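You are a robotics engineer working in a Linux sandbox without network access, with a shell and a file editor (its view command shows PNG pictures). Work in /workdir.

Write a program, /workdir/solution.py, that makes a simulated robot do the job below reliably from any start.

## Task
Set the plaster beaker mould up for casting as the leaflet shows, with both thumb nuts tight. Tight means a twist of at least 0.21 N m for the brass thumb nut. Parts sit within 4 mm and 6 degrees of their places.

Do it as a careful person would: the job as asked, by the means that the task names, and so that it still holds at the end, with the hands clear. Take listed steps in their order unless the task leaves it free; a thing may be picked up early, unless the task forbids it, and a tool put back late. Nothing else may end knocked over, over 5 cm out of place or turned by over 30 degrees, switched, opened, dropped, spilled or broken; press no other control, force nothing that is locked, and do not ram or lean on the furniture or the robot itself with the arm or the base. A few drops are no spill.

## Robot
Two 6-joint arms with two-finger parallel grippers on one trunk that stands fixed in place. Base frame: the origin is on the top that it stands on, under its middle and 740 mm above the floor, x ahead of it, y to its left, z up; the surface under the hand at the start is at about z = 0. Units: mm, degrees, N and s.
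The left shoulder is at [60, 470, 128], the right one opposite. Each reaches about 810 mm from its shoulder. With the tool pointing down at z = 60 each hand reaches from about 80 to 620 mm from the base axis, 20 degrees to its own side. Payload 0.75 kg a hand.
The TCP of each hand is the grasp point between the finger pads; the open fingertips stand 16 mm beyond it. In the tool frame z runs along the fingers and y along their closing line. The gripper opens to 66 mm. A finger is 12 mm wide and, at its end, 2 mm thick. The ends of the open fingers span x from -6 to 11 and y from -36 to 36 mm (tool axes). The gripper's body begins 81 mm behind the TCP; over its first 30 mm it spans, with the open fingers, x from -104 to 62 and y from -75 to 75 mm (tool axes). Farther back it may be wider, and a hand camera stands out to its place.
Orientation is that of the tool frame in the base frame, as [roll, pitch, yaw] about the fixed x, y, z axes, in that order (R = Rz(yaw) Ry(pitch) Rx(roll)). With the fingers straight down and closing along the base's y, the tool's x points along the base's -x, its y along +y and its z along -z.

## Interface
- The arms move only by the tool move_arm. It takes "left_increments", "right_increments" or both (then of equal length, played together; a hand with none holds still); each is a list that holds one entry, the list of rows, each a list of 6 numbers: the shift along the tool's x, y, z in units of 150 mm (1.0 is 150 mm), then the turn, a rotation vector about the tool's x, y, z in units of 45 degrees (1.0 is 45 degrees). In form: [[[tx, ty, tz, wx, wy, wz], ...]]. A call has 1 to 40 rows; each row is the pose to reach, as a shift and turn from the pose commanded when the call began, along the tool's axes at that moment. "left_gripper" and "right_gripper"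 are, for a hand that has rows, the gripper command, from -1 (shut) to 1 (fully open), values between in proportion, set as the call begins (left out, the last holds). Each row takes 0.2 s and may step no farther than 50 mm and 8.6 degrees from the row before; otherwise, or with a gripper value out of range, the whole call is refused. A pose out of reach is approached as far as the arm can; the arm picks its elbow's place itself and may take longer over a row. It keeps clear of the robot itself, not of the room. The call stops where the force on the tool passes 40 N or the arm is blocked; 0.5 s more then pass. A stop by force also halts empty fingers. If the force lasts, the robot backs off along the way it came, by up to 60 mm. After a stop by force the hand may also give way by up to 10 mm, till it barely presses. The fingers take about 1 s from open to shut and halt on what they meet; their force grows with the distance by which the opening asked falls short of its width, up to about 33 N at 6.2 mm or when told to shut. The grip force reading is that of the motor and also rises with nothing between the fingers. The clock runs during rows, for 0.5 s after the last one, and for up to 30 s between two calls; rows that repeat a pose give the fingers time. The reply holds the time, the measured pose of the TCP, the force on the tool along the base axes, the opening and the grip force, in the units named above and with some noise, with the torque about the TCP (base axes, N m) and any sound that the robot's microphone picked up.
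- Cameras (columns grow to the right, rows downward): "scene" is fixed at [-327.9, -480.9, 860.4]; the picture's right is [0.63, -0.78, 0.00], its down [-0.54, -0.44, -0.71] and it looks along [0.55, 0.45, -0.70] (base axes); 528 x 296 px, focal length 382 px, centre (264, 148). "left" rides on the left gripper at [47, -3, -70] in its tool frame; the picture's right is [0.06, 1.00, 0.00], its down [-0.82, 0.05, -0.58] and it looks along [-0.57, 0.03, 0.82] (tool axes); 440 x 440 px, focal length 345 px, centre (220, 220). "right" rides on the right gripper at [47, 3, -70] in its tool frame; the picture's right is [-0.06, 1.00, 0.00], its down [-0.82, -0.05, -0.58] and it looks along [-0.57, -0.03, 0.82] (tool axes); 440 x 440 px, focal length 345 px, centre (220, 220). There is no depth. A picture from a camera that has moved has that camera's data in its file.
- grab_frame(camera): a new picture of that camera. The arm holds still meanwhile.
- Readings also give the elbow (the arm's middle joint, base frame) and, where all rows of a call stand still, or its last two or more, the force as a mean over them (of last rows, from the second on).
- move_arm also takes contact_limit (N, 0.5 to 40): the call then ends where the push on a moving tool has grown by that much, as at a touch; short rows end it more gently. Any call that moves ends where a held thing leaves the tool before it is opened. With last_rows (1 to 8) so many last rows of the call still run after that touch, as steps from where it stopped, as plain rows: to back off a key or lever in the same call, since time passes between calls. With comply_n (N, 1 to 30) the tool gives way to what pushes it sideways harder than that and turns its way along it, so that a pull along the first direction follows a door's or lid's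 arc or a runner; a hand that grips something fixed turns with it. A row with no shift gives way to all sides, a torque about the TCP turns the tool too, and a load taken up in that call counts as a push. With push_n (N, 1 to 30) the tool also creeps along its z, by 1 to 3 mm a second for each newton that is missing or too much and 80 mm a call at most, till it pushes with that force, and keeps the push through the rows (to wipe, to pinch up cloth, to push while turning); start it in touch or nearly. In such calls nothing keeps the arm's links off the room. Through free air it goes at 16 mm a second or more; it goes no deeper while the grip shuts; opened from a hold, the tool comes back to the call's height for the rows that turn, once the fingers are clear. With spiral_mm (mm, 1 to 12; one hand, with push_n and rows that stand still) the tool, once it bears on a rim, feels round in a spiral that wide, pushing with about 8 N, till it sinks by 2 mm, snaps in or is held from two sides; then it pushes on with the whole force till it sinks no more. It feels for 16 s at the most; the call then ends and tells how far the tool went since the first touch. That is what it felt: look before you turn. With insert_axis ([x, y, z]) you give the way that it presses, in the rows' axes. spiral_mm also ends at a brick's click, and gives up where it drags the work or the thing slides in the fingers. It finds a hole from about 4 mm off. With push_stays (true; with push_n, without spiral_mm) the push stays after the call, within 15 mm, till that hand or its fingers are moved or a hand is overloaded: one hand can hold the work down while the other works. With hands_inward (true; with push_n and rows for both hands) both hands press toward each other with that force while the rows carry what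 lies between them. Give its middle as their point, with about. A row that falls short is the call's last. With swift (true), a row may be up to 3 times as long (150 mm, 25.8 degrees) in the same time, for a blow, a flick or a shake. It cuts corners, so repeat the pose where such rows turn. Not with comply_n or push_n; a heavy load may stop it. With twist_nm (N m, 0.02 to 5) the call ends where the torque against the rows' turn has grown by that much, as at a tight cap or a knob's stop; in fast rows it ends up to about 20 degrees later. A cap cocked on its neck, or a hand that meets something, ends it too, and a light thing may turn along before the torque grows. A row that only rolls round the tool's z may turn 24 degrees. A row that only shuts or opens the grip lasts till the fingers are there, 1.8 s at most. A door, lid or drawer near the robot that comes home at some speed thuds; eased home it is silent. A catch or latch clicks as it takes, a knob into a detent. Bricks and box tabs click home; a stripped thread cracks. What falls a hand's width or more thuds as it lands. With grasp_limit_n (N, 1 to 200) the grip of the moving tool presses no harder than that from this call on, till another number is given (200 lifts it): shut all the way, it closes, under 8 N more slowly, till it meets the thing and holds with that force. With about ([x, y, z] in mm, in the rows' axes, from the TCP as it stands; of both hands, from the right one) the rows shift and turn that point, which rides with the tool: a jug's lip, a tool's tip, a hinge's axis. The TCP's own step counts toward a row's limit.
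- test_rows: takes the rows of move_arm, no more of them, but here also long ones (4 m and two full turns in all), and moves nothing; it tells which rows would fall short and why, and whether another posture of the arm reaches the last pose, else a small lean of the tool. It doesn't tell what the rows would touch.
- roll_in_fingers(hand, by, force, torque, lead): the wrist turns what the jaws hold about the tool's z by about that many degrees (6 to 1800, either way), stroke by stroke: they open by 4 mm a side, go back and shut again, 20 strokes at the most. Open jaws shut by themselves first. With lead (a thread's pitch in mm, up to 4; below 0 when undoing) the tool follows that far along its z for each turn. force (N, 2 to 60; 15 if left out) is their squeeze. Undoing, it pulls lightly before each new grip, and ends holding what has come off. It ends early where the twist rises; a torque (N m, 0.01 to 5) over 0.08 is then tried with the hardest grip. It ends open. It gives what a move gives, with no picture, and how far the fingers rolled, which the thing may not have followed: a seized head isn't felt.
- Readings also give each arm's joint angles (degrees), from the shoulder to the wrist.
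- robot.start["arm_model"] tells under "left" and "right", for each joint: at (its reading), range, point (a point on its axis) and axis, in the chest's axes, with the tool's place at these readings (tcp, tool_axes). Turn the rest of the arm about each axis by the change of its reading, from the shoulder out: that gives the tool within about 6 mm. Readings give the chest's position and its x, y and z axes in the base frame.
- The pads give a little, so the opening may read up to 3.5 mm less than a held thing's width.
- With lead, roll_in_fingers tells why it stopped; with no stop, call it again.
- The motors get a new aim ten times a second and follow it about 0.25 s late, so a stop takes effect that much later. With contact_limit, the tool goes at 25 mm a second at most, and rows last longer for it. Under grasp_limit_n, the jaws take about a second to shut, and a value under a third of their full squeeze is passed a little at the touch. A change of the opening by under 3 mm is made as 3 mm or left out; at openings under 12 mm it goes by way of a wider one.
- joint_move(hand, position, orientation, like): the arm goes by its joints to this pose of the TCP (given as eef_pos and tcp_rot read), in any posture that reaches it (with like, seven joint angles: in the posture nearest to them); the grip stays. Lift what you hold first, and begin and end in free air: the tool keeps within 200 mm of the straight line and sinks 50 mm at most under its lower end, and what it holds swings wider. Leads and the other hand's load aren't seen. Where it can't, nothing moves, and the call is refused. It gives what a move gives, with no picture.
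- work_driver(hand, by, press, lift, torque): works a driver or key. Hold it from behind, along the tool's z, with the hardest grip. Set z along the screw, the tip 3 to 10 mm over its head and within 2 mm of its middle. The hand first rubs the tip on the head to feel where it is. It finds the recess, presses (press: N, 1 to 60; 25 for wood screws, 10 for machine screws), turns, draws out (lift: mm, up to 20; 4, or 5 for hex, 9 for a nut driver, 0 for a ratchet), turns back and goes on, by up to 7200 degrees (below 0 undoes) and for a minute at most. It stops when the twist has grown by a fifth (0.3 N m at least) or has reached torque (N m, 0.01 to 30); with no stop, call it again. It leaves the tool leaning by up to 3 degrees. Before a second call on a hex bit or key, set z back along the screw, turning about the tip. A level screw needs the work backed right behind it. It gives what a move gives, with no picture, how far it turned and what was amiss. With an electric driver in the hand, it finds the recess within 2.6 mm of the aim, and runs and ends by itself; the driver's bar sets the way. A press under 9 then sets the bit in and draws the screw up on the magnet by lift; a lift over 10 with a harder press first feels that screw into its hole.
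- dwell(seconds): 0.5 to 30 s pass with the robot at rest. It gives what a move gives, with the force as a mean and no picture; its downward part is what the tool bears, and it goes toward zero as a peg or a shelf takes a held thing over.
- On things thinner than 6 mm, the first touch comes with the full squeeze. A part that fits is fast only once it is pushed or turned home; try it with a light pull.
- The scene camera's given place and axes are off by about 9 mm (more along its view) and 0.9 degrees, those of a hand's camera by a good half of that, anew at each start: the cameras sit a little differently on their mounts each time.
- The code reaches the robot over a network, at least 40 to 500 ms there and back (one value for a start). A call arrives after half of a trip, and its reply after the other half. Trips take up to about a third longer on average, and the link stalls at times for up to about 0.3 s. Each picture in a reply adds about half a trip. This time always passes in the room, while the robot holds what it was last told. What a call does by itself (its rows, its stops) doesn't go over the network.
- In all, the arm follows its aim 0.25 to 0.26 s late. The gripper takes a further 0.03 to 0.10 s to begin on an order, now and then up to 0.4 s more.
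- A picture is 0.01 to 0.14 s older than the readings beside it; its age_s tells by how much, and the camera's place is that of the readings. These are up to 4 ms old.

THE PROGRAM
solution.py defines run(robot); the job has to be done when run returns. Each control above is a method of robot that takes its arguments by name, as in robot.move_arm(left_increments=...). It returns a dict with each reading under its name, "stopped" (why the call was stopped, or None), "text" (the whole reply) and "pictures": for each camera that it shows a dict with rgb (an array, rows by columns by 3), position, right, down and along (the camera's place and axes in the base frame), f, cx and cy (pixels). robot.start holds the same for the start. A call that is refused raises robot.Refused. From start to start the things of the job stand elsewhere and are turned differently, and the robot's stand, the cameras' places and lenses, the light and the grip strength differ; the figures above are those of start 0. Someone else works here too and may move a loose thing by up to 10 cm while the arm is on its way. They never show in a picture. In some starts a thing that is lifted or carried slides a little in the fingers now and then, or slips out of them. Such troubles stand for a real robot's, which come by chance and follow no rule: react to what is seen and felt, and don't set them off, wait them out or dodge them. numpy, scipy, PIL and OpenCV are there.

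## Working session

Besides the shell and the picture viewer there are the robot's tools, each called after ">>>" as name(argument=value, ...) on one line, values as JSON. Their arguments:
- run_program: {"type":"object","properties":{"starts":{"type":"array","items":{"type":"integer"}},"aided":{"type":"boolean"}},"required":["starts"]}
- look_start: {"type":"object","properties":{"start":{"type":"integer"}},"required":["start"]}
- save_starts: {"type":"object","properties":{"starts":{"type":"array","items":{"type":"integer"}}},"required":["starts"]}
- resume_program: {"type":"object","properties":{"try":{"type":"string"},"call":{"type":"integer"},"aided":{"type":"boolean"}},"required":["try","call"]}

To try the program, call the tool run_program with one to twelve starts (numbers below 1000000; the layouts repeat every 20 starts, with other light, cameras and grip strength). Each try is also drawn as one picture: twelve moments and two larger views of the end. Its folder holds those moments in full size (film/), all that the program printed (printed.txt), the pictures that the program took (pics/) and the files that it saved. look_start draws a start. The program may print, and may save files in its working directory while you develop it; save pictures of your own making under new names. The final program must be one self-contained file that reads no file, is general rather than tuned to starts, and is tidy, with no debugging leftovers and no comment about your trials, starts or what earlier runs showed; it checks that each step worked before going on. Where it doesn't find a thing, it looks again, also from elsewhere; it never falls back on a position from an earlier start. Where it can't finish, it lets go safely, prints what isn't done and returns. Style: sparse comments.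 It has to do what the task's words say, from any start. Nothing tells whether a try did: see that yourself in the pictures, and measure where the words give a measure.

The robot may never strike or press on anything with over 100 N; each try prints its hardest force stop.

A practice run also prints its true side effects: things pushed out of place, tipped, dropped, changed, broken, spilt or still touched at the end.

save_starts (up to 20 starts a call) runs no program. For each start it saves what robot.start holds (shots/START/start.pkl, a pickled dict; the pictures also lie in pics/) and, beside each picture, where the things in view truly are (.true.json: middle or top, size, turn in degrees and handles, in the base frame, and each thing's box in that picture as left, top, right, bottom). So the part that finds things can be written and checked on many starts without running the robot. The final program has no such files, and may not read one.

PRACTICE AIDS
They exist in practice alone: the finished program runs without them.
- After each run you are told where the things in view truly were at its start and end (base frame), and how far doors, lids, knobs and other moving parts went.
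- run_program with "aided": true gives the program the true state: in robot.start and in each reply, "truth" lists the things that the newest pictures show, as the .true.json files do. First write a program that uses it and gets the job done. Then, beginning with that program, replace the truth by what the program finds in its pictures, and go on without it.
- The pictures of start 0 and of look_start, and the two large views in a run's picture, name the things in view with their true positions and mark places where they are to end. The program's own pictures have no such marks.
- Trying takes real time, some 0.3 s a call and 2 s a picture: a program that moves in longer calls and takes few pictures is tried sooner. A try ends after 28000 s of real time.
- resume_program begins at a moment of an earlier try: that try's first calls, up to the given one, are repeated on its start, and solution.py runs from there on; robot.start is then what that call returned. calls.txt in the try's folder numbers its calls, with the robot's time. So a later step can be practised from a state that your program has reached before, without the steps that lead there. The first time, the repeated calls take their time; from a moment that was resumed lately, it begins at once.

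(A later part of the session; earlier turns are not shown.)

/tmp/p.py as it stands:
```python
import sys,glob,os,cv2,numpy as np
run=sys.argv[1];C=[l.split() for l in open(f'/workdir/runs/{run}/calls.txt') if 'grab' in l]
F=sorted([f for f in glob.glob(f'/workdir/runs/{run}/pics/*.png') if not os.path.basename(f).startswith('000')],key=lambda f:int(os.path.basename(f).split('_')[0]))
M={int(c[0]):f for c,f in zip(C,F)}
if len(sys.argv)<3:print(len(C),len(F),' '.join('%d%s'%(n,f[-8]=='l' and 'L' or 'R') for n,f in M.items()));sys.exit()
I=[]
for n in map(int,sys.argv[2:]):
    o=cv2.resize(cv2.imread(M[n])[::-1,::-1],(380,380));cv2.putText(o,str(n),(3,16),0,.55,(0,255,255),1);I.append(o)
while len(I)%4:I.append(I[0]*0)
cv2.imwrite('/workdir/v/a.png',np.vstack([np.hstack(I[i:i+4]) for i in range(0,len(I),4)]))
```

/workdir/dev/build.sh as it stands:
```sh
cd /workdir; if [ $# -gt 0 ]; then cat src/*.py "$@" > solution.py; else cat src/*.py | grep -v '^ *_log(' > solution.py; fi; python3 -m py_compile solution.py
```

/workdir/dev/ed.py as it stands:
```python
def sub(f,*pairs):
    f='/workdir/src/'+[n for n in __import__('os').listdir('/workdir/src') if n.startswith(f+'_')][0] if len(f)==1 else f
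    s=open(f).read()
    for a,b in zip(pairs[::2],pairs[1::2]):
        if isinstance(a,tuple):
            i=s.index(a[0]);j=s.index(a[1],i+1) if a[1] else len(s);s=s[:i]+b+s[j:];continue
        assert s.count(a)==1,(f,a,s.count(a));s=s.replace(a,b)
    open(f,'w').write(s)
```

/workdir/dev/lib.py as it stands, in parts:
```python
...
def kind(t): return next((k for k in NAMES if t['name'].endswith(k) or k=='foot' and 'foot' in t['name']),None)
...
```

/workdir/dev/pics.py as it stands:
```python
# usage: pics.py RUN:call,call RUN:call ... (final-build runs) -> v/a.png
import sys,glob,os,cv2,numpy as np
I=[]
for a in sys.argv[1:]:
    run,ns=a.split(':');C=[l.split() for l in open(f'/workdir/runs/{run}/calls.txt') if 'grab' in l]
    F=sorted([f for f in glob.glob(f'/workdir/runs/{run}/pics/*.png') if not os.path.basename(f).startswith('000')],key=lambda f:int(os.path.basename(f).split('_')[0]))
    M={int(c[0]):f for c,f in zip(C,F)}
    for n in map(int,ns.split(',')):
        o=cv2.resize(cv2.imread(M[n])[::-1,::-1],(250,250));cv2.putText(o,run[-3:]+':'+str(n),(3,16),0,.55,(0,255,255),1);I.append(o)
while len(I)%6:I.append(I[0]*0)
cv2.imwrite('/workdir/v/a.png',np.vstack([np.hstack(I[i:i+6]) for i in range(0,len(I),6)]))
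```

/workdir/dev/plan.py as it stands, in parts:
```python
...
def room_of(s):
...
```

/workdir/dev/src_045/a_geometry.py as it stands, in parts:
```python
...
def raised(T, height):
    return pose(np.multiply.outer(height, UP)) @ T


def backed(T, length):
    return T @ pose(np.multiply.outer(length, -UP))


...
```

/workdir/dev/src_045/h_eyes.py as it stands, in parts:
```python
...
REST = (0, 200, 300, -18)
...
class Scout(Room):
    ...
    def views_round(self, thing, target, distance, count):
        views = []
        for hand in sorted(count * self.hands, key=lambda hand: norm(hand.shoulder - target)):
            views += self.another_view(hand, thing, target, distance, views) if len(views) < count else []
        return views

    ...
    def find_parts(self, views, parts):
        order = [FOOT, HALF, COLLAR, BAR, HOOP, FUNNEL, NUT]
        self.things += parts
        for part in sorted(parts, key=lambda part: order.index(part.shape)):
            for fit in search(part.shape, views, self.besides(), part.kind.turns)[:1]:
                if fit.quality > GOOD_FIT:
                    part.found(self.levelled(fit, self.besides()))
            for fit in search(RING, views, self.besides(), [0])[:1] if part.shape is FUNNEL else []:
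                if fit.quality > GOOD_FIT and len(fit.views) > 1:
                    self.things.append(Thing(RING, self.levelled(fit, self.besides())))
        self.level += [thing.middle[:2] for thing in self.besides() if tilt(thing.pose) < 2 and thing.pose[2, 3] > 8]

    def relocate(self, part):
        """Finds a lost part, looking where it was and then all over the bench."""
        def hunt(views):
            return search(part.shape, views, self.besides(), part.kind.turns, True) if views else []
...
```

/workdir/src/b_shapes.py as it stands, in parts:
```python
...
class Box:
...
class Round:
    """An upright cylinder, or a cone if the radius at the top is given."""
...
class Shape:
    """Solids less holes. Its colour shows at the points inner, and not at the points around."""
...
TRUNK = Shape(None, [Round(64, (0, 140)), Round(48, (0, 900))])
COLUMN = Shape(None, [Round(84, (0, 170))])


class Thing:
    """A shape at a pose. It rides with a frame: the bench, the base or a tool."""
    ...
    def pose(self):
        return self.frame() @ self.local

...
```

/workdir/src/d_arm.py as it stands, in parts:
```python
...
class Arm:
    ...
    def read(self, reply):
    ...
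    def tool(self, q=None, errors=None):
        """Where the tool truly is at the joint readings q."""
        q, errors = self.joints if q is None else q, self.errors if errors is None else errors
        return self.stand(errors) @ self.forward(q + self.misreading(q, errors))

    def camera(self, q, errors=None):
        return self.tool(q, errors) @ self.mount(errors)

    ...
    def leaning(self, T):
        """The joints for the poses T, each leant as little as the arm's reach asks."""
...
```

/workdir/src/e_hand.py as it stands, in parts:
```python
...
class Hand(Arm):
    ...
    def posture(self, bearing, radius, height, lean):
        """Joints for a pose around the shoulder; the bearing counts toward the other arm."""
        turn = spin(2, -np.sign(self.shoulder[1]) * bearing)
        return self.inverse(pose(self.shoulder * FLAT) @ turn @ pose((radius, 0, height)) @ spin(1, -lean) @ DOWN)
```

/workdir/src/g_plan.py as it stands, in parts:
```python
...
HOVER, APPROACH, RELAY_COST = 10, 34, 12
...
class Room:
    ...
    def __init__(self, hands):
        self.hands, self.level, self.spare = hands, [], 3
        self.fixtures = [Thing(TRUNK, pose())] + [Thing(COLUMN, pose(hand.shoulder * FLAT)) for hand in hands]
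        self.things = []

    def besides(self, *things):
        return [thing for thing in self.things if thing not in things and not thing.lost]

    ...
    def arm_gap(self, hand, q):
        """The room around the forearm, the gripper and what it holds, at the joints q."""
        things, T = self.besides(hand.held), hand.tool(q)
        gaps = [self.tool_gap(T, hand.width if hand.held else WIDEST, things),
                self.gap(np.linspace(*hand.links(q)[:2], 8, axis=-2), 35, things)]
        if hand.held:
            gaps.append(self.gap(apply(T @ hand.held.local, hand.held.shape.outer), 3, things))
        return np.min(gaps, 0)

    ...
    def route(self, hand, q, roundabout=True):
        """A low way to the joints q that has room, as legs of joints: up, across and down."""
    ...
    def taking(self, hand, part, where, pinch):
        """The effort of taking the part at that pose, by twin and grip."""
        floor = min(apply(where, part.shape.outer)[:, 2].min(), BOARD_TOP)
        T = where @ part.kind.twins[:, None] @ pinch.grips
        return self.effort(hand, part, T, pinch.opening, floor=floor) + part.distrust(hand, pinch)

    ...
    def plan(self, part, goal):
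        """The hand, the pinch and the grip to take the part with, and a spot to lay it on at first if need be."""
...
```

View /workdir/runs/049_start121/film.png

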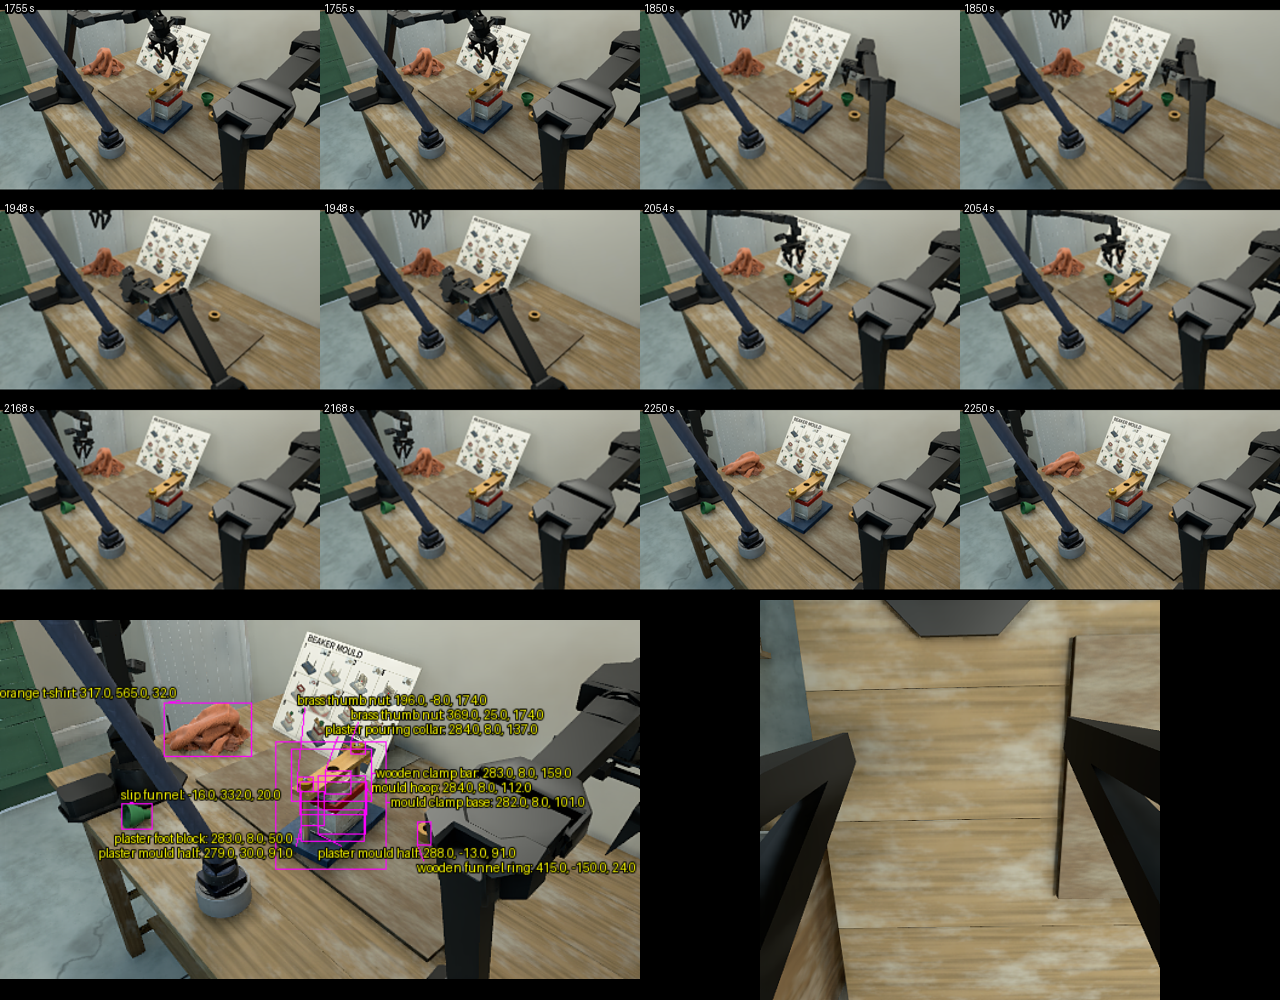

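```bash
cd /workdir; sed -n '1,/^class Calibration/p' src/f_bench.py | grep -v '^$'
```

```text
# ---------------------------------------------------------------- finding things
CELL, CUBE = 5.0, 6.0
AREA_LOW, AREA_CELLS, CUBES = np.array([-20.0, -620.0]), (130, 250), (108, 208, 36)
def plan_view(views, colour, height):
    """Over a grid at that height, how far the views agree on the colour."""
    total, count = np.zeros((2, *AREA_CELLS[::-1]), np.float32)
    grid = np.array([[CELL, 0, AREA_LOW[0]], [0, CELL, AREA_LOW[1]], [0, 0, height], [0, 0, 1]])
    cells = np.indices(total.shape)
    for view in views:
        lens = np.array([[view.focal, 0, view.centre[0], 0], [0, view.focal, view.centre[1], 0], [0, 0, 1, 0]])
        H = lens @ inv(view.camera) @ grid
        shown, alike = (cv2.warpPerspective(np.float32(image), H, AREA_CELLS, flags=cv2.WARP_INVERSE_MAP)
                        for image in (view.free, view.colour(colour)))
        shown *= H[2, 0] * cells[1] + H[2, 1] * cells[0] + H[2, 2] > 20
        total, count = total + shown * alike, count + shown
    return (total + 0.1) / (count + 0.4)
def candidates(shape, views, rest, turns, most, others=(), least=0.3):
    """The poses, as turns and shifts of the pose rest, at which the shape's colour shows best."""
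    poses = spin(2, np.asarray(turns, float)) @ rest
    spots = np.rint(apply(poses, np.vstack([shape.inner, shape.around])) / (CELL, CELL, 8)).astype(int)
    signs = [1] * len(shape.inner) + [-0.5] * len(shape.around)
    rim = abs(spots[..., :2]).max()
    vacant = np.ones(AREA_CELLS[::-1], np.float32)
    for other in others:
        behind = [(-12, 210 * s, 0) for s in SIDES] + [(300, 210 * s, 0) for s in SIDES]
        outline = (apply(other.pose, behind if other.shape is LEAFLET else other.shape.inner)[:, :2] - AREA_LOW) / CELL
        cv2.fillConvexPoly(vacant, cv2.convexHull(np.int32(outline.round())), 0)
    layers = {z: np.pad(vacant * plan_view(views, shape.colour, 8 * z), rim, constant_values=0.25)
              for z in np.unique(spots[..., 2])}
    score = np.array([sum(sign * layers[z][rim + y:, rim + x:][:AREA_CELLS[1], :AREA_CELLS[0]]
                          for sign, (x, y, z) in zip(signs, spot)) for spot in spots]) / len(shape.inner)
    found = []
    while len(found) < most and score.max() > least:
        k, y, x = np.unravel_index(score.argmax(), score.shape)
        found.append((score[k, y, x], pose((*(AREA_LOW + CELL * np.array([x, y])), 0)) @ poses[k]))
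        score[np.arange(k - 4, k + 5) % len(poses), max(y - 4, 0):y + 5, max(x - 4, 0):x + 5] = 0
    return found
def best_views(shape, views, T, screens, most=3):
    def worth(view):
        near = norm(view.camera[:3, 3] - T[:3, 3])
        shown = view.free[view.index(view.pixels(apply(inv(view.camera) @ T, shape.inner)))].mean()
        return shown > 0.2 and shown * len(Fit(shape, [view], T, np.ones(6), screens).samples(2000)[0]) / near
    ranked = sorted(((worth(view), k) for k, view in enumerate(views)), reverse=True)[:most]
    return [views[k] for value, k in ranked if value > 0.3 * ranked[0][0]]
def hull(shape, views, others):
    """Over a grid of cubes, how far the views agree on the shape's colour where no other thing accounts for it."""
    cubes = np.float32(np.moveaxis(np.indices(CUBES), 0, -1) * CUBE + (*AREA_LOW, CUBE / 2))
    total, count = np.zeros((2, *CUBES), np.float32)
    for view in views:
        back, alike = np.float32(inv(view.camera)), view.colour(shape.colour)
        for other in others:
            p, covered = apply(back @ other.pose, other.shape.outer), np.zeros(alike.shape, np.uint8)
            if (p[:, 2] > 30).sum() > 2:
                cv2.fillConvexPoly(covered, cv2.convexHull(np.int32(view.pixels(p[p[:, 2] > 30]))), 1)
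            if other.shape is LEAFLET or (alike * covered).sum() > 0.3 * covered.sum():
                alike[covered > 0] = np.minimum(alike[covered > 0], 0.45)
        p = cubes @ back[:3, :3].T + back[:3, 3]
        at = view.index(view.pixels(p))
        shown = view.free[at] & (p[..., 2] > 30)
        total, count = total + shown * alike[at], count + shown
    score = total / (count + 0.7)
    for other in others:
        score[score > 0.2] *= other.shape.distance(apply(inv(other.pose), cubes[score > 0.2])) > -1
    return cubes, score
def tumbled(shape, views, others, most):
    """The poses, any way up and at any height, at which the shape's colour shows best."""
    random = np.random.default_rng(0)
    cubes, score = hull(shape, views, others)
    padded, inner = np.pad(score, 1), shape.inner - shape.middle
    def merit(T):
        at = np.clip(np.rint((apply(T, inner) - cubes[0, 0, 0]) / CUBE), -1, CUBES).astype(int) + 1
        return padded[at[..., 0], at[..., 1], at[..., 2]].mean(-1)
    odds = np.float64(score.ravel()) ** 8 + 1e-12
    T = pose(cubes.reshape(-1, 3)[random.choice(len(odds), 6000, p=odds / odds.sum())],
             Rotation.from_quat(random.normal(size=(6000, 4))).as_rotvec(degrees=True))
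    T = T @ pose(-random.choice(inner, len(T)))
    T = T[np.argsort(-merit(T))[:300]]
    for size in np.geomspace(1, 0.15, 14):
        spread = size * np.repeat([shape.size / 20, 16], 3) * (np.arange(12) > 0)[:, None]
        tries = T[:, None] @ nudge(random.normal(size=(len(T), 12, 6)) * spread)
        T = tries[np.arange(len(T)), merit(tries).argmax(1)]
    merits, T, found = merit(T), T @ pose(-shape.middle), []
    least = max(0.3, 0.75 * merits.max())
    while len(found) < most and merits.max() > least:
        found.append(T[merits.argmax()])
        merits[shape.distance(apply(inv(found[-1]) @ T, shape.outer)).max(1) < 2 + shape.size / 25] = 0
    return found
def possible(shape, T, others):
    """Whether a shape at that pose rests on the bench or on another thing, and is in none of them."""
    inner, outer = apply(T, shape.inner), apply(T, shape.creases[:, :3])
    borne = outer[:, 2].min() < BOARD_TOP + 16
    for other in others:
        if (other.shape.distance(apply(inv(other.pose), inner)) < 0).mean() > 0.3:
            return False
        borne |= other.shape is not LEAFLET and other.shape.distance(apply(inv(other.pose), outer)).min() < 10
    return borne
def search(shape, views, others, turns, any_way=False):
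    """The fits of a shape that lies somewhere in the views, apart from the other things, the best first."""
    found = candidates(shape, views, pose(BOARD_TOP * UP), turns, 6, others)
    guesses = [(T, seed) for score, T in found if score > 0.7 * found[0][0] for seed in range(2)]
    if any_way:
        rests = pose(turn=[(90, 0, 0), (180, 0, 0), (-90, 0, 0), (0, 90, 0), (0, -90, 0)])
        for rest in rests if len(turns) > 1 else rests[:2]:
            rest = raised(rest, BOARD_TOP - apply(rest, shape.outer)[:, 2].min())
            guesses += [(T, 0) for _, T in candidates(shape, views, rest, range(0, 360, 6), 3, others, 0.2)]
        guesses += [(T, 0) for T in tumbled(shape, views, others, 20)]
    doubt, fits = [5, 5, 4, 20, 20, 1] if shape is NUT else [5, 5, 4, 6, 6, 5], []
    for T, seed in guesses:
        chosen = best_views(shape, views, T, others)
        if chosen:
            fits.append(Fit(shape, chosen, T, doubt, others).explore(seed=seed).adjust())
    if any_way:
        for fit in sorted(fits, key=lambda fit: -fit.quality)[:6]:
            fits.append(Fit(shape, [view for view, _, _ in fit.views], fit.pose, doubt, others).explore().adjust())
    fits = [fit for fit in fits if fit.count > shape.size and possible(shape, fit.pose, others)]
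    return sorted(fits, key=lambda fit: -fit.quality)
class Calibration:
```

```bash
cd /workdir; python3 - <<'E'
exec(open('/workdir/dev/ed.py').read())
sub('b','''COLUMN = Shape(None, [Round(84, (0, 170))])
''','''COLUMN = Shape(None, [Round(84, (0, 170))])
CLUTTER = Shape(None, [Box(900, 300, (0, 120))])
''')
sub('g','''        self.things = []
''','''        self.things, self.clutter = [], []
''','''        things, T = self.besides(hand.held), hand.tool(q)
''','''        things, T = self.besides(hand.held) + ([] if hand.held else self.clutter), hand.tool(q)
''')
sub('h','''and thing.pose[2, 3] > 8]
''','''and thing.pose[2, 3] > 8]
        # What lies beyond the board's ends isn't known.
        ends = np.min(self.level, 0)[1] - CLUTTER.hi[1] - 110, np.max(self.level, 0)[1] + CLUTTER.hi[1] + 110
        self.clutter = [Thing(CLUTTER, pose((0, y, 0))) for y in ends]
''')
E
cat > /tmp/o.py <<'E'
exec(open('/workdir/dev/plan.py').read().split("if __name__")[0])
def _log(*a,**k):pass
for s in range(20):
    R=room_of(s);ends = np.min(R.level, 0)[1] - 410, np.max(R.level, 0)[1] + 410;o=[]
    for st in ('foot block','rear half','front half','hoop','bar'):
        p=R.parts[st]
        if p.lost:continue
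        pi=p.kind.pinches[0];c=np.array([R.taking(h,p,p.pose,pi)+pi.costs for h in R.hands]);k,t,g=np.unravel_index(c.argmin(),c.shape);h=R.hands[k];G=p.kind.twins[t]@pi.grips[g];r=[]
        for R.clutter in ([],[Thing(CLUTTER, pose((0, y, 0))) for y in ends]):
            h.joints=h.posture(*REST)
            for ht in (56,0):
                q=h.leaning(raised(backed(p.pose@G,APPROACH),ht));z0=h.tool()[2,3]
                try:Q=np.vstack([l for l in R.route(h,q) if len(l)]);r+=[int(h.tool(Q)[:,2,3].max()-z0)]*(ht==0)
                except Trouble:r.append('NO')
                h.joints=q
        if r[0]!=r[-1] or 'NO' in r:o.append((st[:4],r))
    if o:print(s,o)
R=room_of(1);R.clutter=[Thing(CLUTTER, pose((0, y, 0))) for y in (np.min(R.level, 0)[1] - 410, np.max(R.level, 0)[1] + 410)]
h=R.hands[0];h.joints=h.posture(*REST)
def go(hand,q,**k):
    P=hand.tool(np.vstack([l for l in R.route(hand,q) if len(l)]))[:,:3,3];print(P[-1].round(),P[P[:,1]>440,2].min(initial=999).round(),end='; ');hand.joints=q
class V:pass
def look():v=V();v.camera=h.camera(h.joints);return v
R.go=go;h.look=look
for t in [(230,520,40),(120,600,30),(300,300,30),(350,560,30)]:R.views_round(R.parts['funnel'],np.array(t,float),180,3);print()
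E
python3 /tmp/o.py
```

```text
0 [('hoop', [4, 28])]
17 [('hoop', [3, 39])]
[225. 491. 186.] 186.0; [221. 582. 174.] 174.0; 
[142. 615. 176.] 174.0; 
[262. 360. 160.] 172.0; [255. 248. 131.] 999.0; [353. 295. 139.] 999.0; 
[364. 525. 174.] 163.0; 
```

```bash
cd /workdir; sh dev/build.sh; grep -n "_log\|pickle\|truth\|_tb\|_why\|open(" solution.py; awk 'length>120' solution.py; wc -l solution.py; cp solution.py dev/solution_050.py; rm -rf dev/src_050; cp -r src dev/src_050
```

```text
1988 solution.py
```

>>> run_program(starts=[210,211,212,213,214,215,216,217,218,219])

```text
start 210: the program ran to its end; ended at 1796 s after 893 calls; force stops 0; side effects: none; picture: runs/050_start210/film.png
truly, at the start (base frame, mm): mould clamp base middle [332.0, 90.0, 101.0], turned 83.0 degrees; plaster foot block middle [461.0, 393.0, 29.0], turned -86.0 degrees; plaster mould half middle [352.0, 365.0, 50.0], turned -90.0 degrees; plaster mould half middle [192.0, 305.0, 38.0], turned -90.0 degrees; mould hoop middle [490.0, -219.0, 21.0], turned -123.0 degrees; plaster pouring collar middle [475.0, 250.0, 28.0], turned -90.0 degrees; wooden clamp bar middle [195.0, -220.0, 16.0], turned 53.0 degrees; slip funnel middle [517.0, -9.0, 39.0], turned 141.0 degrees; brass thumb nut middle [311.0, -74.0, 21.0], turned -40.0 degrees; brass thumb nut middle [350.0, -237.0, 21.0], turned -61.0 degrees; wooden funnel ring middle [465.0, -100.0, 24.0], turned -90.0 degrees; mould board middle [375.0, 75.0, 6.0], turned -90.0 degrees; mould leaflet middle [640.0, 345.0, 133.0], turned -90.0 degrees
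truly, at the end (base frame, mm): mould clamp base middle [333.0, 88.0, 101.0], turned 83.0 degrees; plaster foot block middle [334.0, 87.0, 50.0], turned -97.0 degrees; plaster mould half middle [313.0, 90.0, 91.0], turned 83.0 degrees; plaster mould half middle [356.0, 85.0, 91.0], turned -97.0 degrees; mould hoop middle [335.0, 87.0, 112.0], turned -97.0 degrees; plaster pouring collar middle [335.0, 86.0, 137.0], turned -114.0 degrees; wooden clamp bar middle [333.0, 88.0, 159.0], turned -97.0 degrees; slip funnel middle [332.0, 88.0, 172.0], turned 126.0 degrees; brass thumb nut middle [344.0, 175.0, 174.0], turned -39.0 degrees; brass thumb nut middle [323.0, 1.0, 174.0], turned -171.0 degrees; orange t-shirt middle [359.0, 621.0, 35.0], its own corners (two of the hem, then the upper outer ends) [[279.0, 626.0, 2.0], [356.0, 645.0, 2.0], [376.0, 521.0, 1.0], [299.0, 693.0, 3.0]], the middle of its top edge [452.0, 569.0, 2.0], 18% lying open; mould leaflet middle [640.0, 345.0, 133.0], turned -90.0 degrees
The mould is set up.

start 211: the program ran to its end; ended at 1998 s after 1007 calls; force stops 0; side effects: none; picture: runs/050_start211/film.png
truly, at the start (base frame, mm): mould clamp base middle [312.0, 17.0, 101.0], turned -21.0 degrees; plaster foot block middle [451.0, 344.0, 29.0], turned -5.0 degrees; plaster mould half middle [352.0, 315.0, 50.0], turned -90.0 degrees; plaster mould half middle [191.0, 274.0, 45.0], turned -71.0 degrees; mould hoop middle [490.0, -338.0, 19.0], turned 165.0 degrees; plaster pouring collar middle [394.0, 209.0, 28.0], turned -100.0 degrees; wooden clamp bar middle [186.0, -194.0, 15.0], turned 175.0 degrees; slip funnel middle [506.0, -20.0, 39.0], turned 82.0 degrees; brass thumb nut middle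 [377.0, -179.0, 21.0], turned 114.0 degrees; brass thumb nut middle [352.0, -275.0, 21.0], turned 90.0 degrees; mould board middle [375.0, 25.0, 6.0], turned -90.0 degrees; wooden funnel ring middle [465.0, -150.0, 24.0], turned -90.0 degrees; mould leaflet middle [640.0, 295.0, 133.0], turned -90.0 degrees
truly, at the end (base frame, mm): mould clamp base middle [314.0, 18.0, 101.0], turned -21.0 degrees; plaster foot block middle [314.0, 18.0, 50.0], turned -21.0 degrees; plaster mould half middle [307.0, -3.0, 91.0], turned 159.0 degrees; plaster mould half middle [322.0, 38.0, 91.0], turned -21.0 degrees; mould hoop middle [314.0, 18.0, 112.0], turned -21.0 degrees; plaster pouring collar middle [314.0, 18.0, 137.0], turned -122.0 degrees; wooden clamp bar middle [313.0, 17.0, 159.0], turned 159.0 degrees; slip funnel middle [312.0, 17.0, 172.0], turned 107.0 degrees; brass thumb nut middle [396.0, -14.0, 174.0], turned -112.0 degrees; brass thumb nut middle [231.0, 49.0, 174.0], turned -126.0 degrees; orange t-shirt middle [359.0, 571.0, 35.0], its own corners (two of the hem, then the upper outer ends) [[279.0, 576.0, 2.0], [356.0, 595.0, 2.0], [376.0, 471.0, 1.0], [299.0, 643.0, 3.0]], the middle of its top edge [452.0, 519.0, 2.0], 18% lying open
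The mould is set up.

start 212: the program ran to its end; ended at 1641 s after 913 calls; force stops 0; side effects: none; picture: runs/050_start212/film.png
truly, at the start (base frame, mm): mould clamp base middle [266.0, -14.0, 101.0], turned 73.0 degrees; plaster foot block middle [425.0, 327.0, 29.0], turned -178.0 degrees; plaster mould half middle [302.0, 315.0, 50.0], turned -90.0 degrees; plaster mould half middle [172.0, 316.0, 50.0], turned -102.0 degrees; mould hoop middle [401.0, -305.0, 21.0], turned -19.0 degrees; plaster pouring collar middle [390.0, 191.0, 28.0], turned -94.0 degrees; wooden clamp bar middle [122.0, -215.0, 15.0], turned 22.0 degrees; slip funnel middle [415.0, -150.0, 43.0], turned -90.0 degrees; brass thumb nut middle [403.0, 21.0, 21.0], turned 3.0 degrees; brass thumb nut middle [264.0, -226.0, 21.0], turned 108.0 degrees; mould board middle [325.0, 25.0, 6.0], turned -90.0 degrees; wooden funnel ring middle [415.0, -150.0, 24.0], turned -90.0 degrees; mould leaflet middle [590.0, 295.0, 133.0], turned -90.0 degrees
truly, at the end (base frame, mm): mould clamp base middle [266.0, -13.0, 101.0], turned 72.0 degrees; plaster foot block middle [266.0, -13.0, 50.0], turned -107.0 degrees; plaster mould half middle [287.0, -19.0, 91.0], turned -106.0 degrees; plaster mould half middle [245.0, -6.0, 91.0], turned 74.0 degrees; mould hoop middle [266.0, -13.0, 111.0], turned -106.0 degrees; plaster pouring collar middle [265.0, -12.0, 137.0], turned 157.0 degrees; wooden clamp bar middle [266.0, -14.0, 159.0], turned 73.0 degrees; slip funnel middle [266.0, -15.0, 172.0], turned -68.0 degrees; brass thumb nut middle [239.0, -97.0, 174.0], turned -18.0 degrees; brass thumb nut middle [293.0, 71.0, 174.0], turned 127.0 degrees;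 orange t-shirt middle [309.0, 571.0, 35.0], its own corners (two of the hem, then the upper outer ends) [[229.0, 576.0, 2.0], [306.0, 595.0, 2.0], [326.0, 471.0, 1.0], [249.0, 643.0, 3.0]], the middle of its top edge [402.0, 519.0, 2.0], 18% lying open; mould leaflet middle [590.0, 295.0, 133.0], turned -90.0 degrees
The mould is set up.

start 213: the program ran to its end; ended at 1354 s after 871 calls; force stops 0; side effects: none; picture: runs/050_start213/film.png
truly, at the start (base frame, mm): mould clamp base middle [296.0, 4.0, 101.0], turned -1.0 degrees; plaster foot block middle [400.0, 312.0, 29.0], turned -90.0 degrees; plaster mould half middle [305.0, 356.0, 50.0], turned 81.0 degrees; plaster mould half middle [164.0, 268.0, 50.0], turned 168.0 degrees; mould hoop middle [455.0, -333.0, 18.0], turned -165.0 degrees; plaster pouring collar middle [315.0, 177.0, 28.0], turned -145.0 degrees; wooden clamp bar middle [137.0, -213.0, 15.0], turned 118.0 degrees; slip funnel middle [407.0, -153.0, 43.0], turned -90.0 degrees; brass thumb nut middle [276.0, -102.0, 21.0], turned -107.0 degrees; brass thumb nut middle [328.0, -292.0, 21.0], turned -91.0 degrees; wooden funnel ring middle [407.0, -153.0, 24.0], turned -90.0 degrees; mould board middle [316.0, 22.0, 6.0], turned -90.0 degrees; mould leaflet middle [599.0, 320.0, 133.0], turned -90.0 degrees
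truly, at the end (base frame, mm): mould clamp base middle [297.0, 3.0, 101.0], turned -1.0 degrees; plaster foot block middle [296.0, 2.0, 50.0], turned 179.0 degrees; plaster mould half middle [296.0, -19.0, 91.0], turned 179.0 degrees; plaster mould half middle [296.0, 25.0, 91.0], turned -1.0 degrees; mould hoop middle [296.0, 3.0, 112.0], turned -1.0 degrees; plaster pouring collar middle [295.0, 4.0, 137.0], turned -161.0 degrees; wooden clamp bar middle [296.0, 2.0, 159.0], turned -1.0 degrees; slip funnel middle [297.0, 2.0, 172.0], turned -63.0 degrees; brass thumb nut middle [209.0, 5.0, 174.0], turned -92.0 degrees; brass thumb nut middle [385.0, 0.0, 174.0], turned 146.0 degrees; orange t-shirt middle [309.0, 571.0, 35.0], its own corners (two of the hem, then the upper outer ends) [[229.0, 576.0, 2.0], [306.0, 595.0, 2.0], [326.0, 471.0, 1.0], [249.0, 643.0, 3.0]], the middle of its top edge [402.0, 519.0, 2.0], 18% lying open; mould leaflet middle [599.0, 320.0, 133.0], turned -90.0 degrees; wooden funnel ring middle [407.0, -153.0, 24.0], turned -90.0 degrees
The mould is set up.

start 214: the program ran to its end; ended at 1411 s after 899 calls; force stops 0; side effects: none; picture: runs/050_start214/film.png
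truly, at the start (base frame, mm): mould clamp base middle [375.0, -25.0, 101.0], turned -90.0 degrees; plaster foot block middle [460.0, 265.0, 29.0], turned -90.0 degrees; plaster mould half middle [344.0, 354.0, 48.0], turned -93.0 degrees; plaster mould half middle [200.0, 287.0, 47.0], turned 147.0 degrees; mould hoop middle [440.0, -363.0, 21.0], turned 78.0 degrees; plaster pouring collar middle [359.0, 146.0, 28.0], turned -26.0 degrees; wooden clamp bar middle [210.0, -250.0, 17.0], turned 50.0 degrees; slip funnel middle [465.0, -200.0, 43.0], turned -90.0 degrees; brass thumb nut middle [506.0, -87.0, 21.0], turned 13.0 degrees; brass thumb nut middle [334.0, -324.0, 21.0], turned 73.0 degrees; mould board middle [375.0, -25.0, 6.0], turned -90.0 degrees; wooden funnel ring middle [465.0, -200.0, 24.0], turned -90.0 degrees; mould leaflet middle [640.0, 245.0, 133.0], turned -90.0 degrees
truly, at the end (base frame, mm): mould clamp base middle [375.0, -26.0, 101.0], turned -90.0 degrees; plaster foot block middle [376.0, -27.0, 50.0], turned -90.0 degrees; plaster mould half middle [399.0, -28.0, 91.0], turned -91.0 degrees; plaster mould half middle [354.0, -27.0, 91.0], turned 89.0 degrees; mould hoop middle [376.0, -27.0, 111.0], turned -91.0 degrees; plaster pouring collar middle [376.0, -28.0, 137.0], turned 2.0 degrees; wooden clamp bar middle [375.0, -27.0, 159.0], turned -90.0 degrees; slip funnel middle [374.0, -28.0, 172.0], turned -94.0 degrees; brass thumb nut middle [375.0, -114.0, 174.0], turned 13.0 degrees; brass thumb nut middle [376.0, 62.0, 174.0], turned 148.0 degrees; orange t-shirt middle [359.0, 521.0, 35.0], its own corners (two of the hem, then the upper outer ends) [[279.0, 526.0, 2.0], [356.0, 545.0, 2.0], [376.0, 421.0, 1.0],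 [299.0, 593.0, 3.0]], the middle of its top edge [452.0, 469.0, 2.0], 18% lying open
The mould is set up.

start 215: the program ran to its end; ended at 1557 s after 969 calls; force stops 0; side effects: none; picture: runs/050_start215/film.png
truly, at the start (base frame, mm): mould clamp base middle [368.0, 146.0, 101.0], turned 156.0 degrees; plaster foot block middle [460.0, 365.0, 29.0], turned -90.0 degrees; plaster mould half middle [352.0, 365.0, 50.0], turned -90.0 degrees; plaster mould half middle [242.0, 430.0, 50.0], turned -71.0 degrees; mould hoop middle [446.0, -308.0, 19.0], turned -26.0 degrees; plaster pouring collar middle [495.0, -24.0, 28.0], turned 176.0 degrees; wooden clamp bar middle [200.0, -196.0, 16.0], turned 48.0 degrees; slip funnel middle [465.0, -100.0, 43.0], turned -90.0 degrees; brass thumb nut middle [403.0, -118.0, 21.0], turned 82.0 degrees; brass thumb nut middle [319.0, -223.0, 21.0], turned 11.0 degrees; wooden funnel ring middle [465.0, -100.0, 24.0], turned -90.0 degrees; mould board middle [375.0, 75.0, 6.0], turned -90.0 degrees; mould leaflet middle [640.0, 345.0, 133.0], turned -90.0 degrees
truly, at the end (base frame, mm): mould clamp base middle [371.0, 144.0, 101.0], turned 156.0 degrees; plaster foot block middle [372.0, 144.0, 50.0], turned 156.0 degrees; plaster mould half middle [363.0, 123.0, 91.0], turned 156.0 degrees; plaster mould half middle [381.0, 163.0, 91.0], turned -24.0 degrees; mould hoop middle [372.0, 143.0, 112.0], turned 156.0 degrees; plaster pouring collar middle [373.0, 143.0, 137.0], turned 168.0 degrees; wooden clamp bar middle [370.0, 145.0, 159.0], turned 156.0 degrees; slip funnel middle [370.0, 145.0, 172.0], turned -67.0 degrees; brass thumb nut middle [291.0, 181.0, 174.0], turned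 95.0 degrees; brass thumb nut middle [451.0, 108.0, 174.0], turned -56.0 degrees; orange t-shirt middle [359.0, 621.0, 35.0], its own corners (two of the hem, then the upper outer ends) [[279.0, 626.0, 2.0], [356.0, 645.0, 2.0], [376.0, 521.0, 1.0], [299.0, 693.0, 3.0]], the middle of its top edge [452.0, 569.0, 2.0], 18% lying open; mould leaflet middle [640.0, 345.0, 133.0], turned -90.0 degrees
The mould is set up.

start 216: the program ran to its end; ended at 1729 s after 992 calls; force stops 0; side effects: none; picture: runs/050_start216/film.png
truly, at the start (base frame, mm): mould clamp base middle [277.0, 47.0, 101.0], turned 11.0 degrees; plaster foot block middle [410.0, 315.0, 29.0], turned -90.0 degrees; plaster mould half middle [302.0, 315.0, 50.0], turned -90.0 degrees; plaster mould half middle [123.0, 318.0, 43.0], turned 71.0 degrees; mould hoop middle [421.0, -357.0, 19.0], turned -75.0 degrees; plaster pouring collar middle [352.0, 198.0, 28.0], turned -29.0 degrees; wooden clamp bar middle [203.0, -297.0, 18.0], turned 5.0 degrees; slip funnel middle [452.0, -33.0, 39.0], turned 113.0 degrees; brass thumb nut middle [304.0, -132.0, 21.0], turned -109.0 degrees; mould board middle [325.0, 25.0, 6.0], turned -90.0 degrees; mould leaflet middle [597.0, 290.0, 133.0], turned -91.0 degrees
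truly, at the end (base frame, mm): mould clamp base middle [276.0, 48.0, 101.0], turned 11.0 degrees; plaster foot block middle [276.0, 48.0, 50.0], turned -169.0 degrees; plaster mould half middle [272.0, 69.0, 91.0], turned 11.0 degrees; plaster mould half middle [280.0, 26.0, 91.0], turned -169.0 degrees; mould hoop middle [276.0, 48.0, 112.0], turned 11.0 degrees; plaster pouring collar middle [276.0, 48.0, 137.0], turned -61.0 degrees; wooden clamp bar middle [276.0, 47.0, 159.0], turned -169.0 degrees; slip funnel middle [274.0, 45.0, 172.0], turned 123.0 degrees; brass thumb nut middle [190.0, 31.0, 174.0], turned 144.0 degrees; brass thumb nut middle [363.0, 64.0, 174.0], turned -151.0 degrees; orange t-shirt middle [309.0, 571.0, 35.0], its own corners (two of the hem, then the upper outer ends) [[229.0, 576.0, 2.0], [306.0, 595.0, 2.0], [326.0, 471.0, 1.0], [249.0, 643.0, 3.0]], the middle of its top edge [402.0, 519.0, 2.0], 18% lying open; mould leaflet middle [597.0, 290.0, 133.0], turned -91.0 degrees; wooden funnel ring middle [415.0, -150.0, 24.0], turned -90.0 degrees
The mould is set up.

start 217: the program ran to its end; ended at 1777 s after 882 calls; force stops 0; side effects: none; picture: runs/050_start217/film.png
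truly, at the start (base frame, mm): mould clamp base middle [334.0, 41.0, 101.0], turned -93.0 degrees; plaster foot block middle [410.0, 315.0, 29.0], turned -90.0 degrees; plaster mould half middle [268.0, 354.0, 50.0], turned 107.0 degrees; plaster mould half middle [168.0, 251.0, 50.0], turned -90.0 degrees; mould hoop middle [350.0, -360.0, 19.0], turned 156.0 degrees; plaster pouring collar middle [367.0, 205.0, 28.0], turned 90.0 degrees; wooden clamp bar middle [113.0, -185.0, 14.0], turned -32.0 degrees; slip funnel middle [282.0, -129.0, 39.0], turned 113.0 degrees; brass thumb nut middle [464.0, 49.0, 21.0], turned 85.0 degrees; brass thumb nut middle [428.0, -225.0, 21.0], turned 116.0 degrees; wooden funnel ring middle [415.0, -150.0, 24.0], turned -90.0 degrees; mould board middle [325.0, 25.0, 6.0], turned -90.0 degrees; mould leaflet middle [595.0, 310.0, 133.0], turned -91.0 degrees
truly, at the end (base frame, mm): mould clamp base middle [334.0, 41.0, 101.0], turned -93.0 degrees; plaster foot block middle [334.0, 40.0, 50.0], turned -93.0 degrees; plaster mould half middle [357.0, 39.0, 91.0], turned -93.0 degrees; plaster mould half middle [313.0, 41.0, 91.0], turned 87.0 degrees; mould hoop middle [335.0, 40.0, 112.0], turned -93.0 degrees; plaster pouring collar middle [334.0, 39.0, 137.0], turned 70.0 degrees; wooden clamp bar middle [333.0, 40.0, 159.0], turned -93.0 degrees; slip funnel middle [333.0, 39.0, 172.0], turned 91.0 degrees; brass thumb nut middle [329.0, -47.0, 174.0], turned 72.0 degrees; brass thumb nut middle [338.0, 129.0, 174.0], turned -127.0 degrees; orange t-shirt middle [309.0, 571.0, 35.0], its own corners (two of the hem, then the upper outer ends) [[229.0, 576.0, 2.0], [306.0, 595.0, 2.0], [326.0, 471.0, 1.0], [249.0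, 643.0, 3.0]], the middle of its top edge [402.0, 519.0, 2.0], 18% lying open; mould leaflet middle [595.0, 310.0, 133.0], turned -91.0 degrees
The mould is set up.

start 218: the program ran to its end; ended at 2039 s after 990 calls; force stops 1, the hardest at 60 N; side effects: none; picture: runs/050_start218/film.png
truly, at the start (base frame, mm): mould clamp base middle [315.0, 35.0, 101.0], turned -89.0 degrees; plaster foot block middle [394.0, 327.0, 29.0], turned -89.0 degrees; plaster mould half middle [286.0, 325.0, 50.0], turned -89.0 degrees; plaster mould half middle [158.0, 259.0, 50.0], turned 128.0 degrees; mould hoop middle [454.0, -327.0, 18.0], turned -77.0 degrees; plaster pouring collar middle [412.0, 212.0, 28.0], turned -89.0 degrees; wooden clamp bar middle [165.0, -248.0, 18.0], turned 58.0 degrees; slip funnel middle [440.0, 19.0, 39.0], turned -81.0 degrees; brass thumb nut middle [423.0, 105.0, 21.0], turned 102.0 degrees; brass thumb nut middle [315.0, -216.0, 21.0], turned -87.0 degrees; wooden funnel ring middle [409.0, -138.0, 24.0], turned -89.0 degrees; mould board middle [315.0, 35.0, 6.0], turned -89.0 degrees; mould leaflet middle [590.0, 295.0, 133.0], turned -90.0 degrees
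truly, at the end (base frame, mm): mould clamp base middle [315.0, 36.0, 101.0], turned -89.0 degrees; plaster foot block middle [316.0, 36.0, 50.0], turned -89.0 degrees; plaster mould half middle [339.0, 36.0, 91.0], turned -87.0 degrees; plaster mould half middle [295.0, 35.0, 91.0], turned 93.0 degrees; mould hoop middle [317.0, 36.0, 112.0], turned 93.0 degrees; plaster pouring collar middle [318.0, 35.0, 137.0], turned -106.0 degrees; wooden clamp bar middle [315.0, 36.0, 159.0], turned -89.0 degrees; slip funnel middle [315.0, 36.0, 172.0], turned -114.0 degrees; brass thumb nut middle [317.0, -52.0, 174.0], turned 135.0 degrees; brass thumb nut middle [314.0, 124.0, 174.0], turned -13.0 degrees; orange t-shirt middle [309.0, 571.0, 35.0], its own corners (two of the hem, then the upper outer ends) [[229.0, 576.0, 2.0], [306.0, 595.0, 2.0], [326.0, 471.0, 1.0], [249.0, 643.0, 3.0]], the middle of its top edge [402.0, 519.0, 2.0], 18% lying open; mould leaflet middle [590.0, 295.0, 133.0], turned -90.0 degrees
The mould is set up.

start 219: the program ran to its end; ended at 1639 s after 934 calls; force stops 0; side effects: none; picture: runs/050_start219/film.png
truly, at the start (base frame, mm): mould clamp base middle [307.0, 17.0, 101.0], turned -25.0 degrees; plaster foot block middle [410.0, 315.0, 29.0], turned -90.0 degrees; plaster mould half middle [306.0, 387.0, 50.0], turned -75.0 degrees; plaster mould half middle [174.0, 243.0, 50.0], turned 26.0 degrees; mould hoop middle [452.0, -344.0, 19.0], turned 139.0 degrees; plaster pouring collar middle [425.0, 200.0, 28.0], turned -90.0 degrees; wooden clamp bar middle [210.0, -220.0, 18.0], turned -90.0 degrees; slip funnel middle [415.0, -150.0, 43.0], turned -90.0 degrees; brass thumb nut middle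 [272.0, -140.0, 21.0], turned 162.0 degrees; brass thumb nut middle [323.0, -266.0, 21.0], turned -39.0 degrees; mould board middle [325.0, 25.0, 6.0], turned -90.0 degrees; wooden funnel ring middle [415.0, -150.0, 24.0], turned -90.0 degrees; mould leaflet middle [596.0, 309.0, 133.0], turned -91.0 degrees
truly, at the end (base frame, mm): mould clamp base middle [307.0, 18.0, 101.0], turned -25.0 degrees; plaster foot block middle [308.0, 18.0, 50.0], turned 154.0 degrees; plaster mould half middle [317.0, 38.0, 91.0], turned -25.0 degrees; plaster mould half middle [298.0, -2.0, 91.0], turned 155.0 degrees; mould hoop middle [308.0, 18.0, 112.0], turned -26.0 degrees; plaster pouring collar middle [308.0, 18.0, 137.0], turned -131.0 degrees; wooden clamp bar middle [306.0, 18.0, 159.0], turned -25.0 degrees; slip funnel middle [305.0, 18.0, 172.0], turned -73.0 degrees; brass thumb nut middle [228.0, 56.0, 174.0], turned 54.0 degrees; brass thumb nut middle [387.0, -19.0, 174.0], turned 6.0 degrees; orange t-shirt middle [309.0, 571.0, 35.0], its own corners (two of the hem, then the upper outer ends) [[229.0, 576.0, 2.0], [306.0, 595.0, 2.0], [326.0, 471.0, 1.0], [249.0, 643.0, 3.0]], the middle of its top edge [402.0, 519.0, 2.0], 18% lying open; mould leaflet middle [596.0, 309.0, 133.0], turned -91.0 degrees; wooden funnel ring middle [415.0, -149.0, 24.0], turned -90.0 degrees
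The mould is set up.
```

```bash
cd /workdir; for s in 210 211 212 213 214 215 216 217 218 219; do for n in $(grep joint_move runs/050_start$s/calls.txt | awk '$1>5{print $1}'); do echo -n "$s $n: "; sed -n $((n-16)),$((n+6))p runs/050_start$s/calls.txt | awk '{printf "%s%s ", substr($4,1,1)=="g"?$1:"",substr($4,1,1)}'; echo; done; done
```

```text
218 85: m m m 72g m m m m 77g m 79g m 81g m m m j m 87g m m 90g m 
218 201: m m m m m m m 192g m m m m m 198g m m j m 203g m 205g m m 
218 933: m m m 920g m 922g m 924g m m m d m 930g m m j m 935g m 937g m 939g 
218 948: m j m 935g m 937g m 939g m 941g m 943g m 945g m m j m 950g m 952g m m 
219 365: m m 351g m m 354g m 356g m m m d m 362g m m j m m j m 370g m 
219 368: m m 354g m 356g m m m d m 362g m m j m m j m 370g m 372g m m 
```

View /workdir/runs/050_start218/film.png

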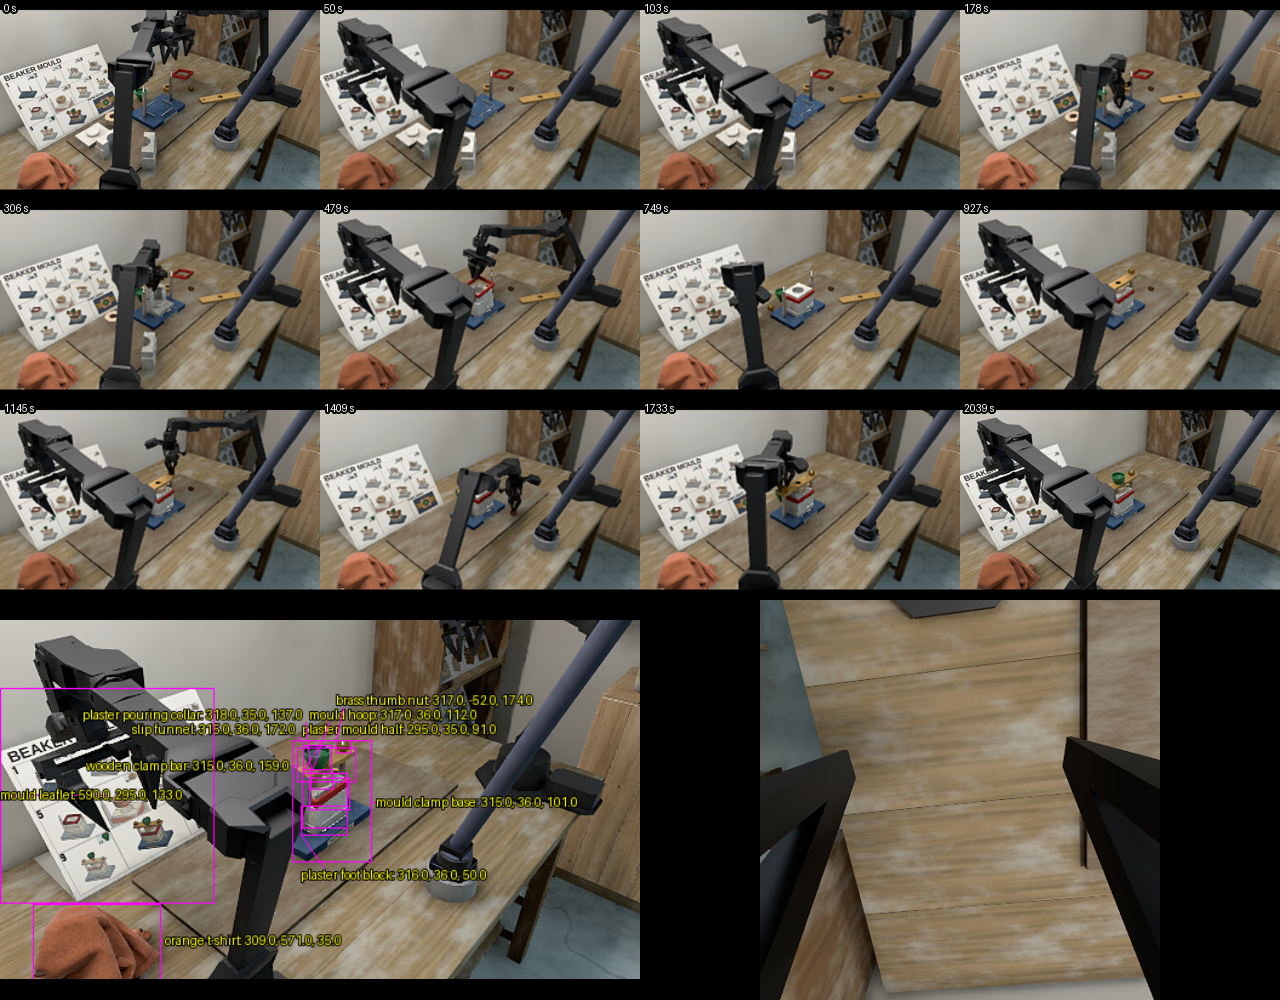

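```bash
cd /workdir; sed -n 78,92p runs/050_start218/calls.txt | tr '\n' ';'; python3 /tmp/p.py 050_start218 | cut -d' ' -f 22-45; python3 dev/pics.py 050_start218:79,81,87,930,935,939 050_start219:356,362,370; cat > solution.py <<'E'
def run(robot):
    s=robot.start
    print({k:s[k] for k in s if k.startswith('left') and ('width' in k or 'force' in k or 'eef' in k or 'rot' in k or 'torque' in k)});print([l for l in s['text'].split('\n') if not l.startswith(('left_','right_','chest','time'))])
E
```

```text
78 191.1 s move_arm;79 191.5 s grab_frame;80 194.3 s move_arm;81 194.7 s grab_frame;82 197.2 s move_arm;83 199.3 s move_arm;84 204.1 s move_arm;85 205.3 s joint_move;86 206.7 s move_arm;87 207.3 s grab_frame;88 213.9 s move_arm;89 216.1 s move_arm;90 216.5 s grab_frame;91 219.9 s move_arm;92 220.4 s grab_frame;50L 52L 58L 60L 72L 77L 79L 81L 87L 90L 92L 94L 96L 98L 100L 104L 106L 112L 114L 127L 132L 134L 136L 142L
```

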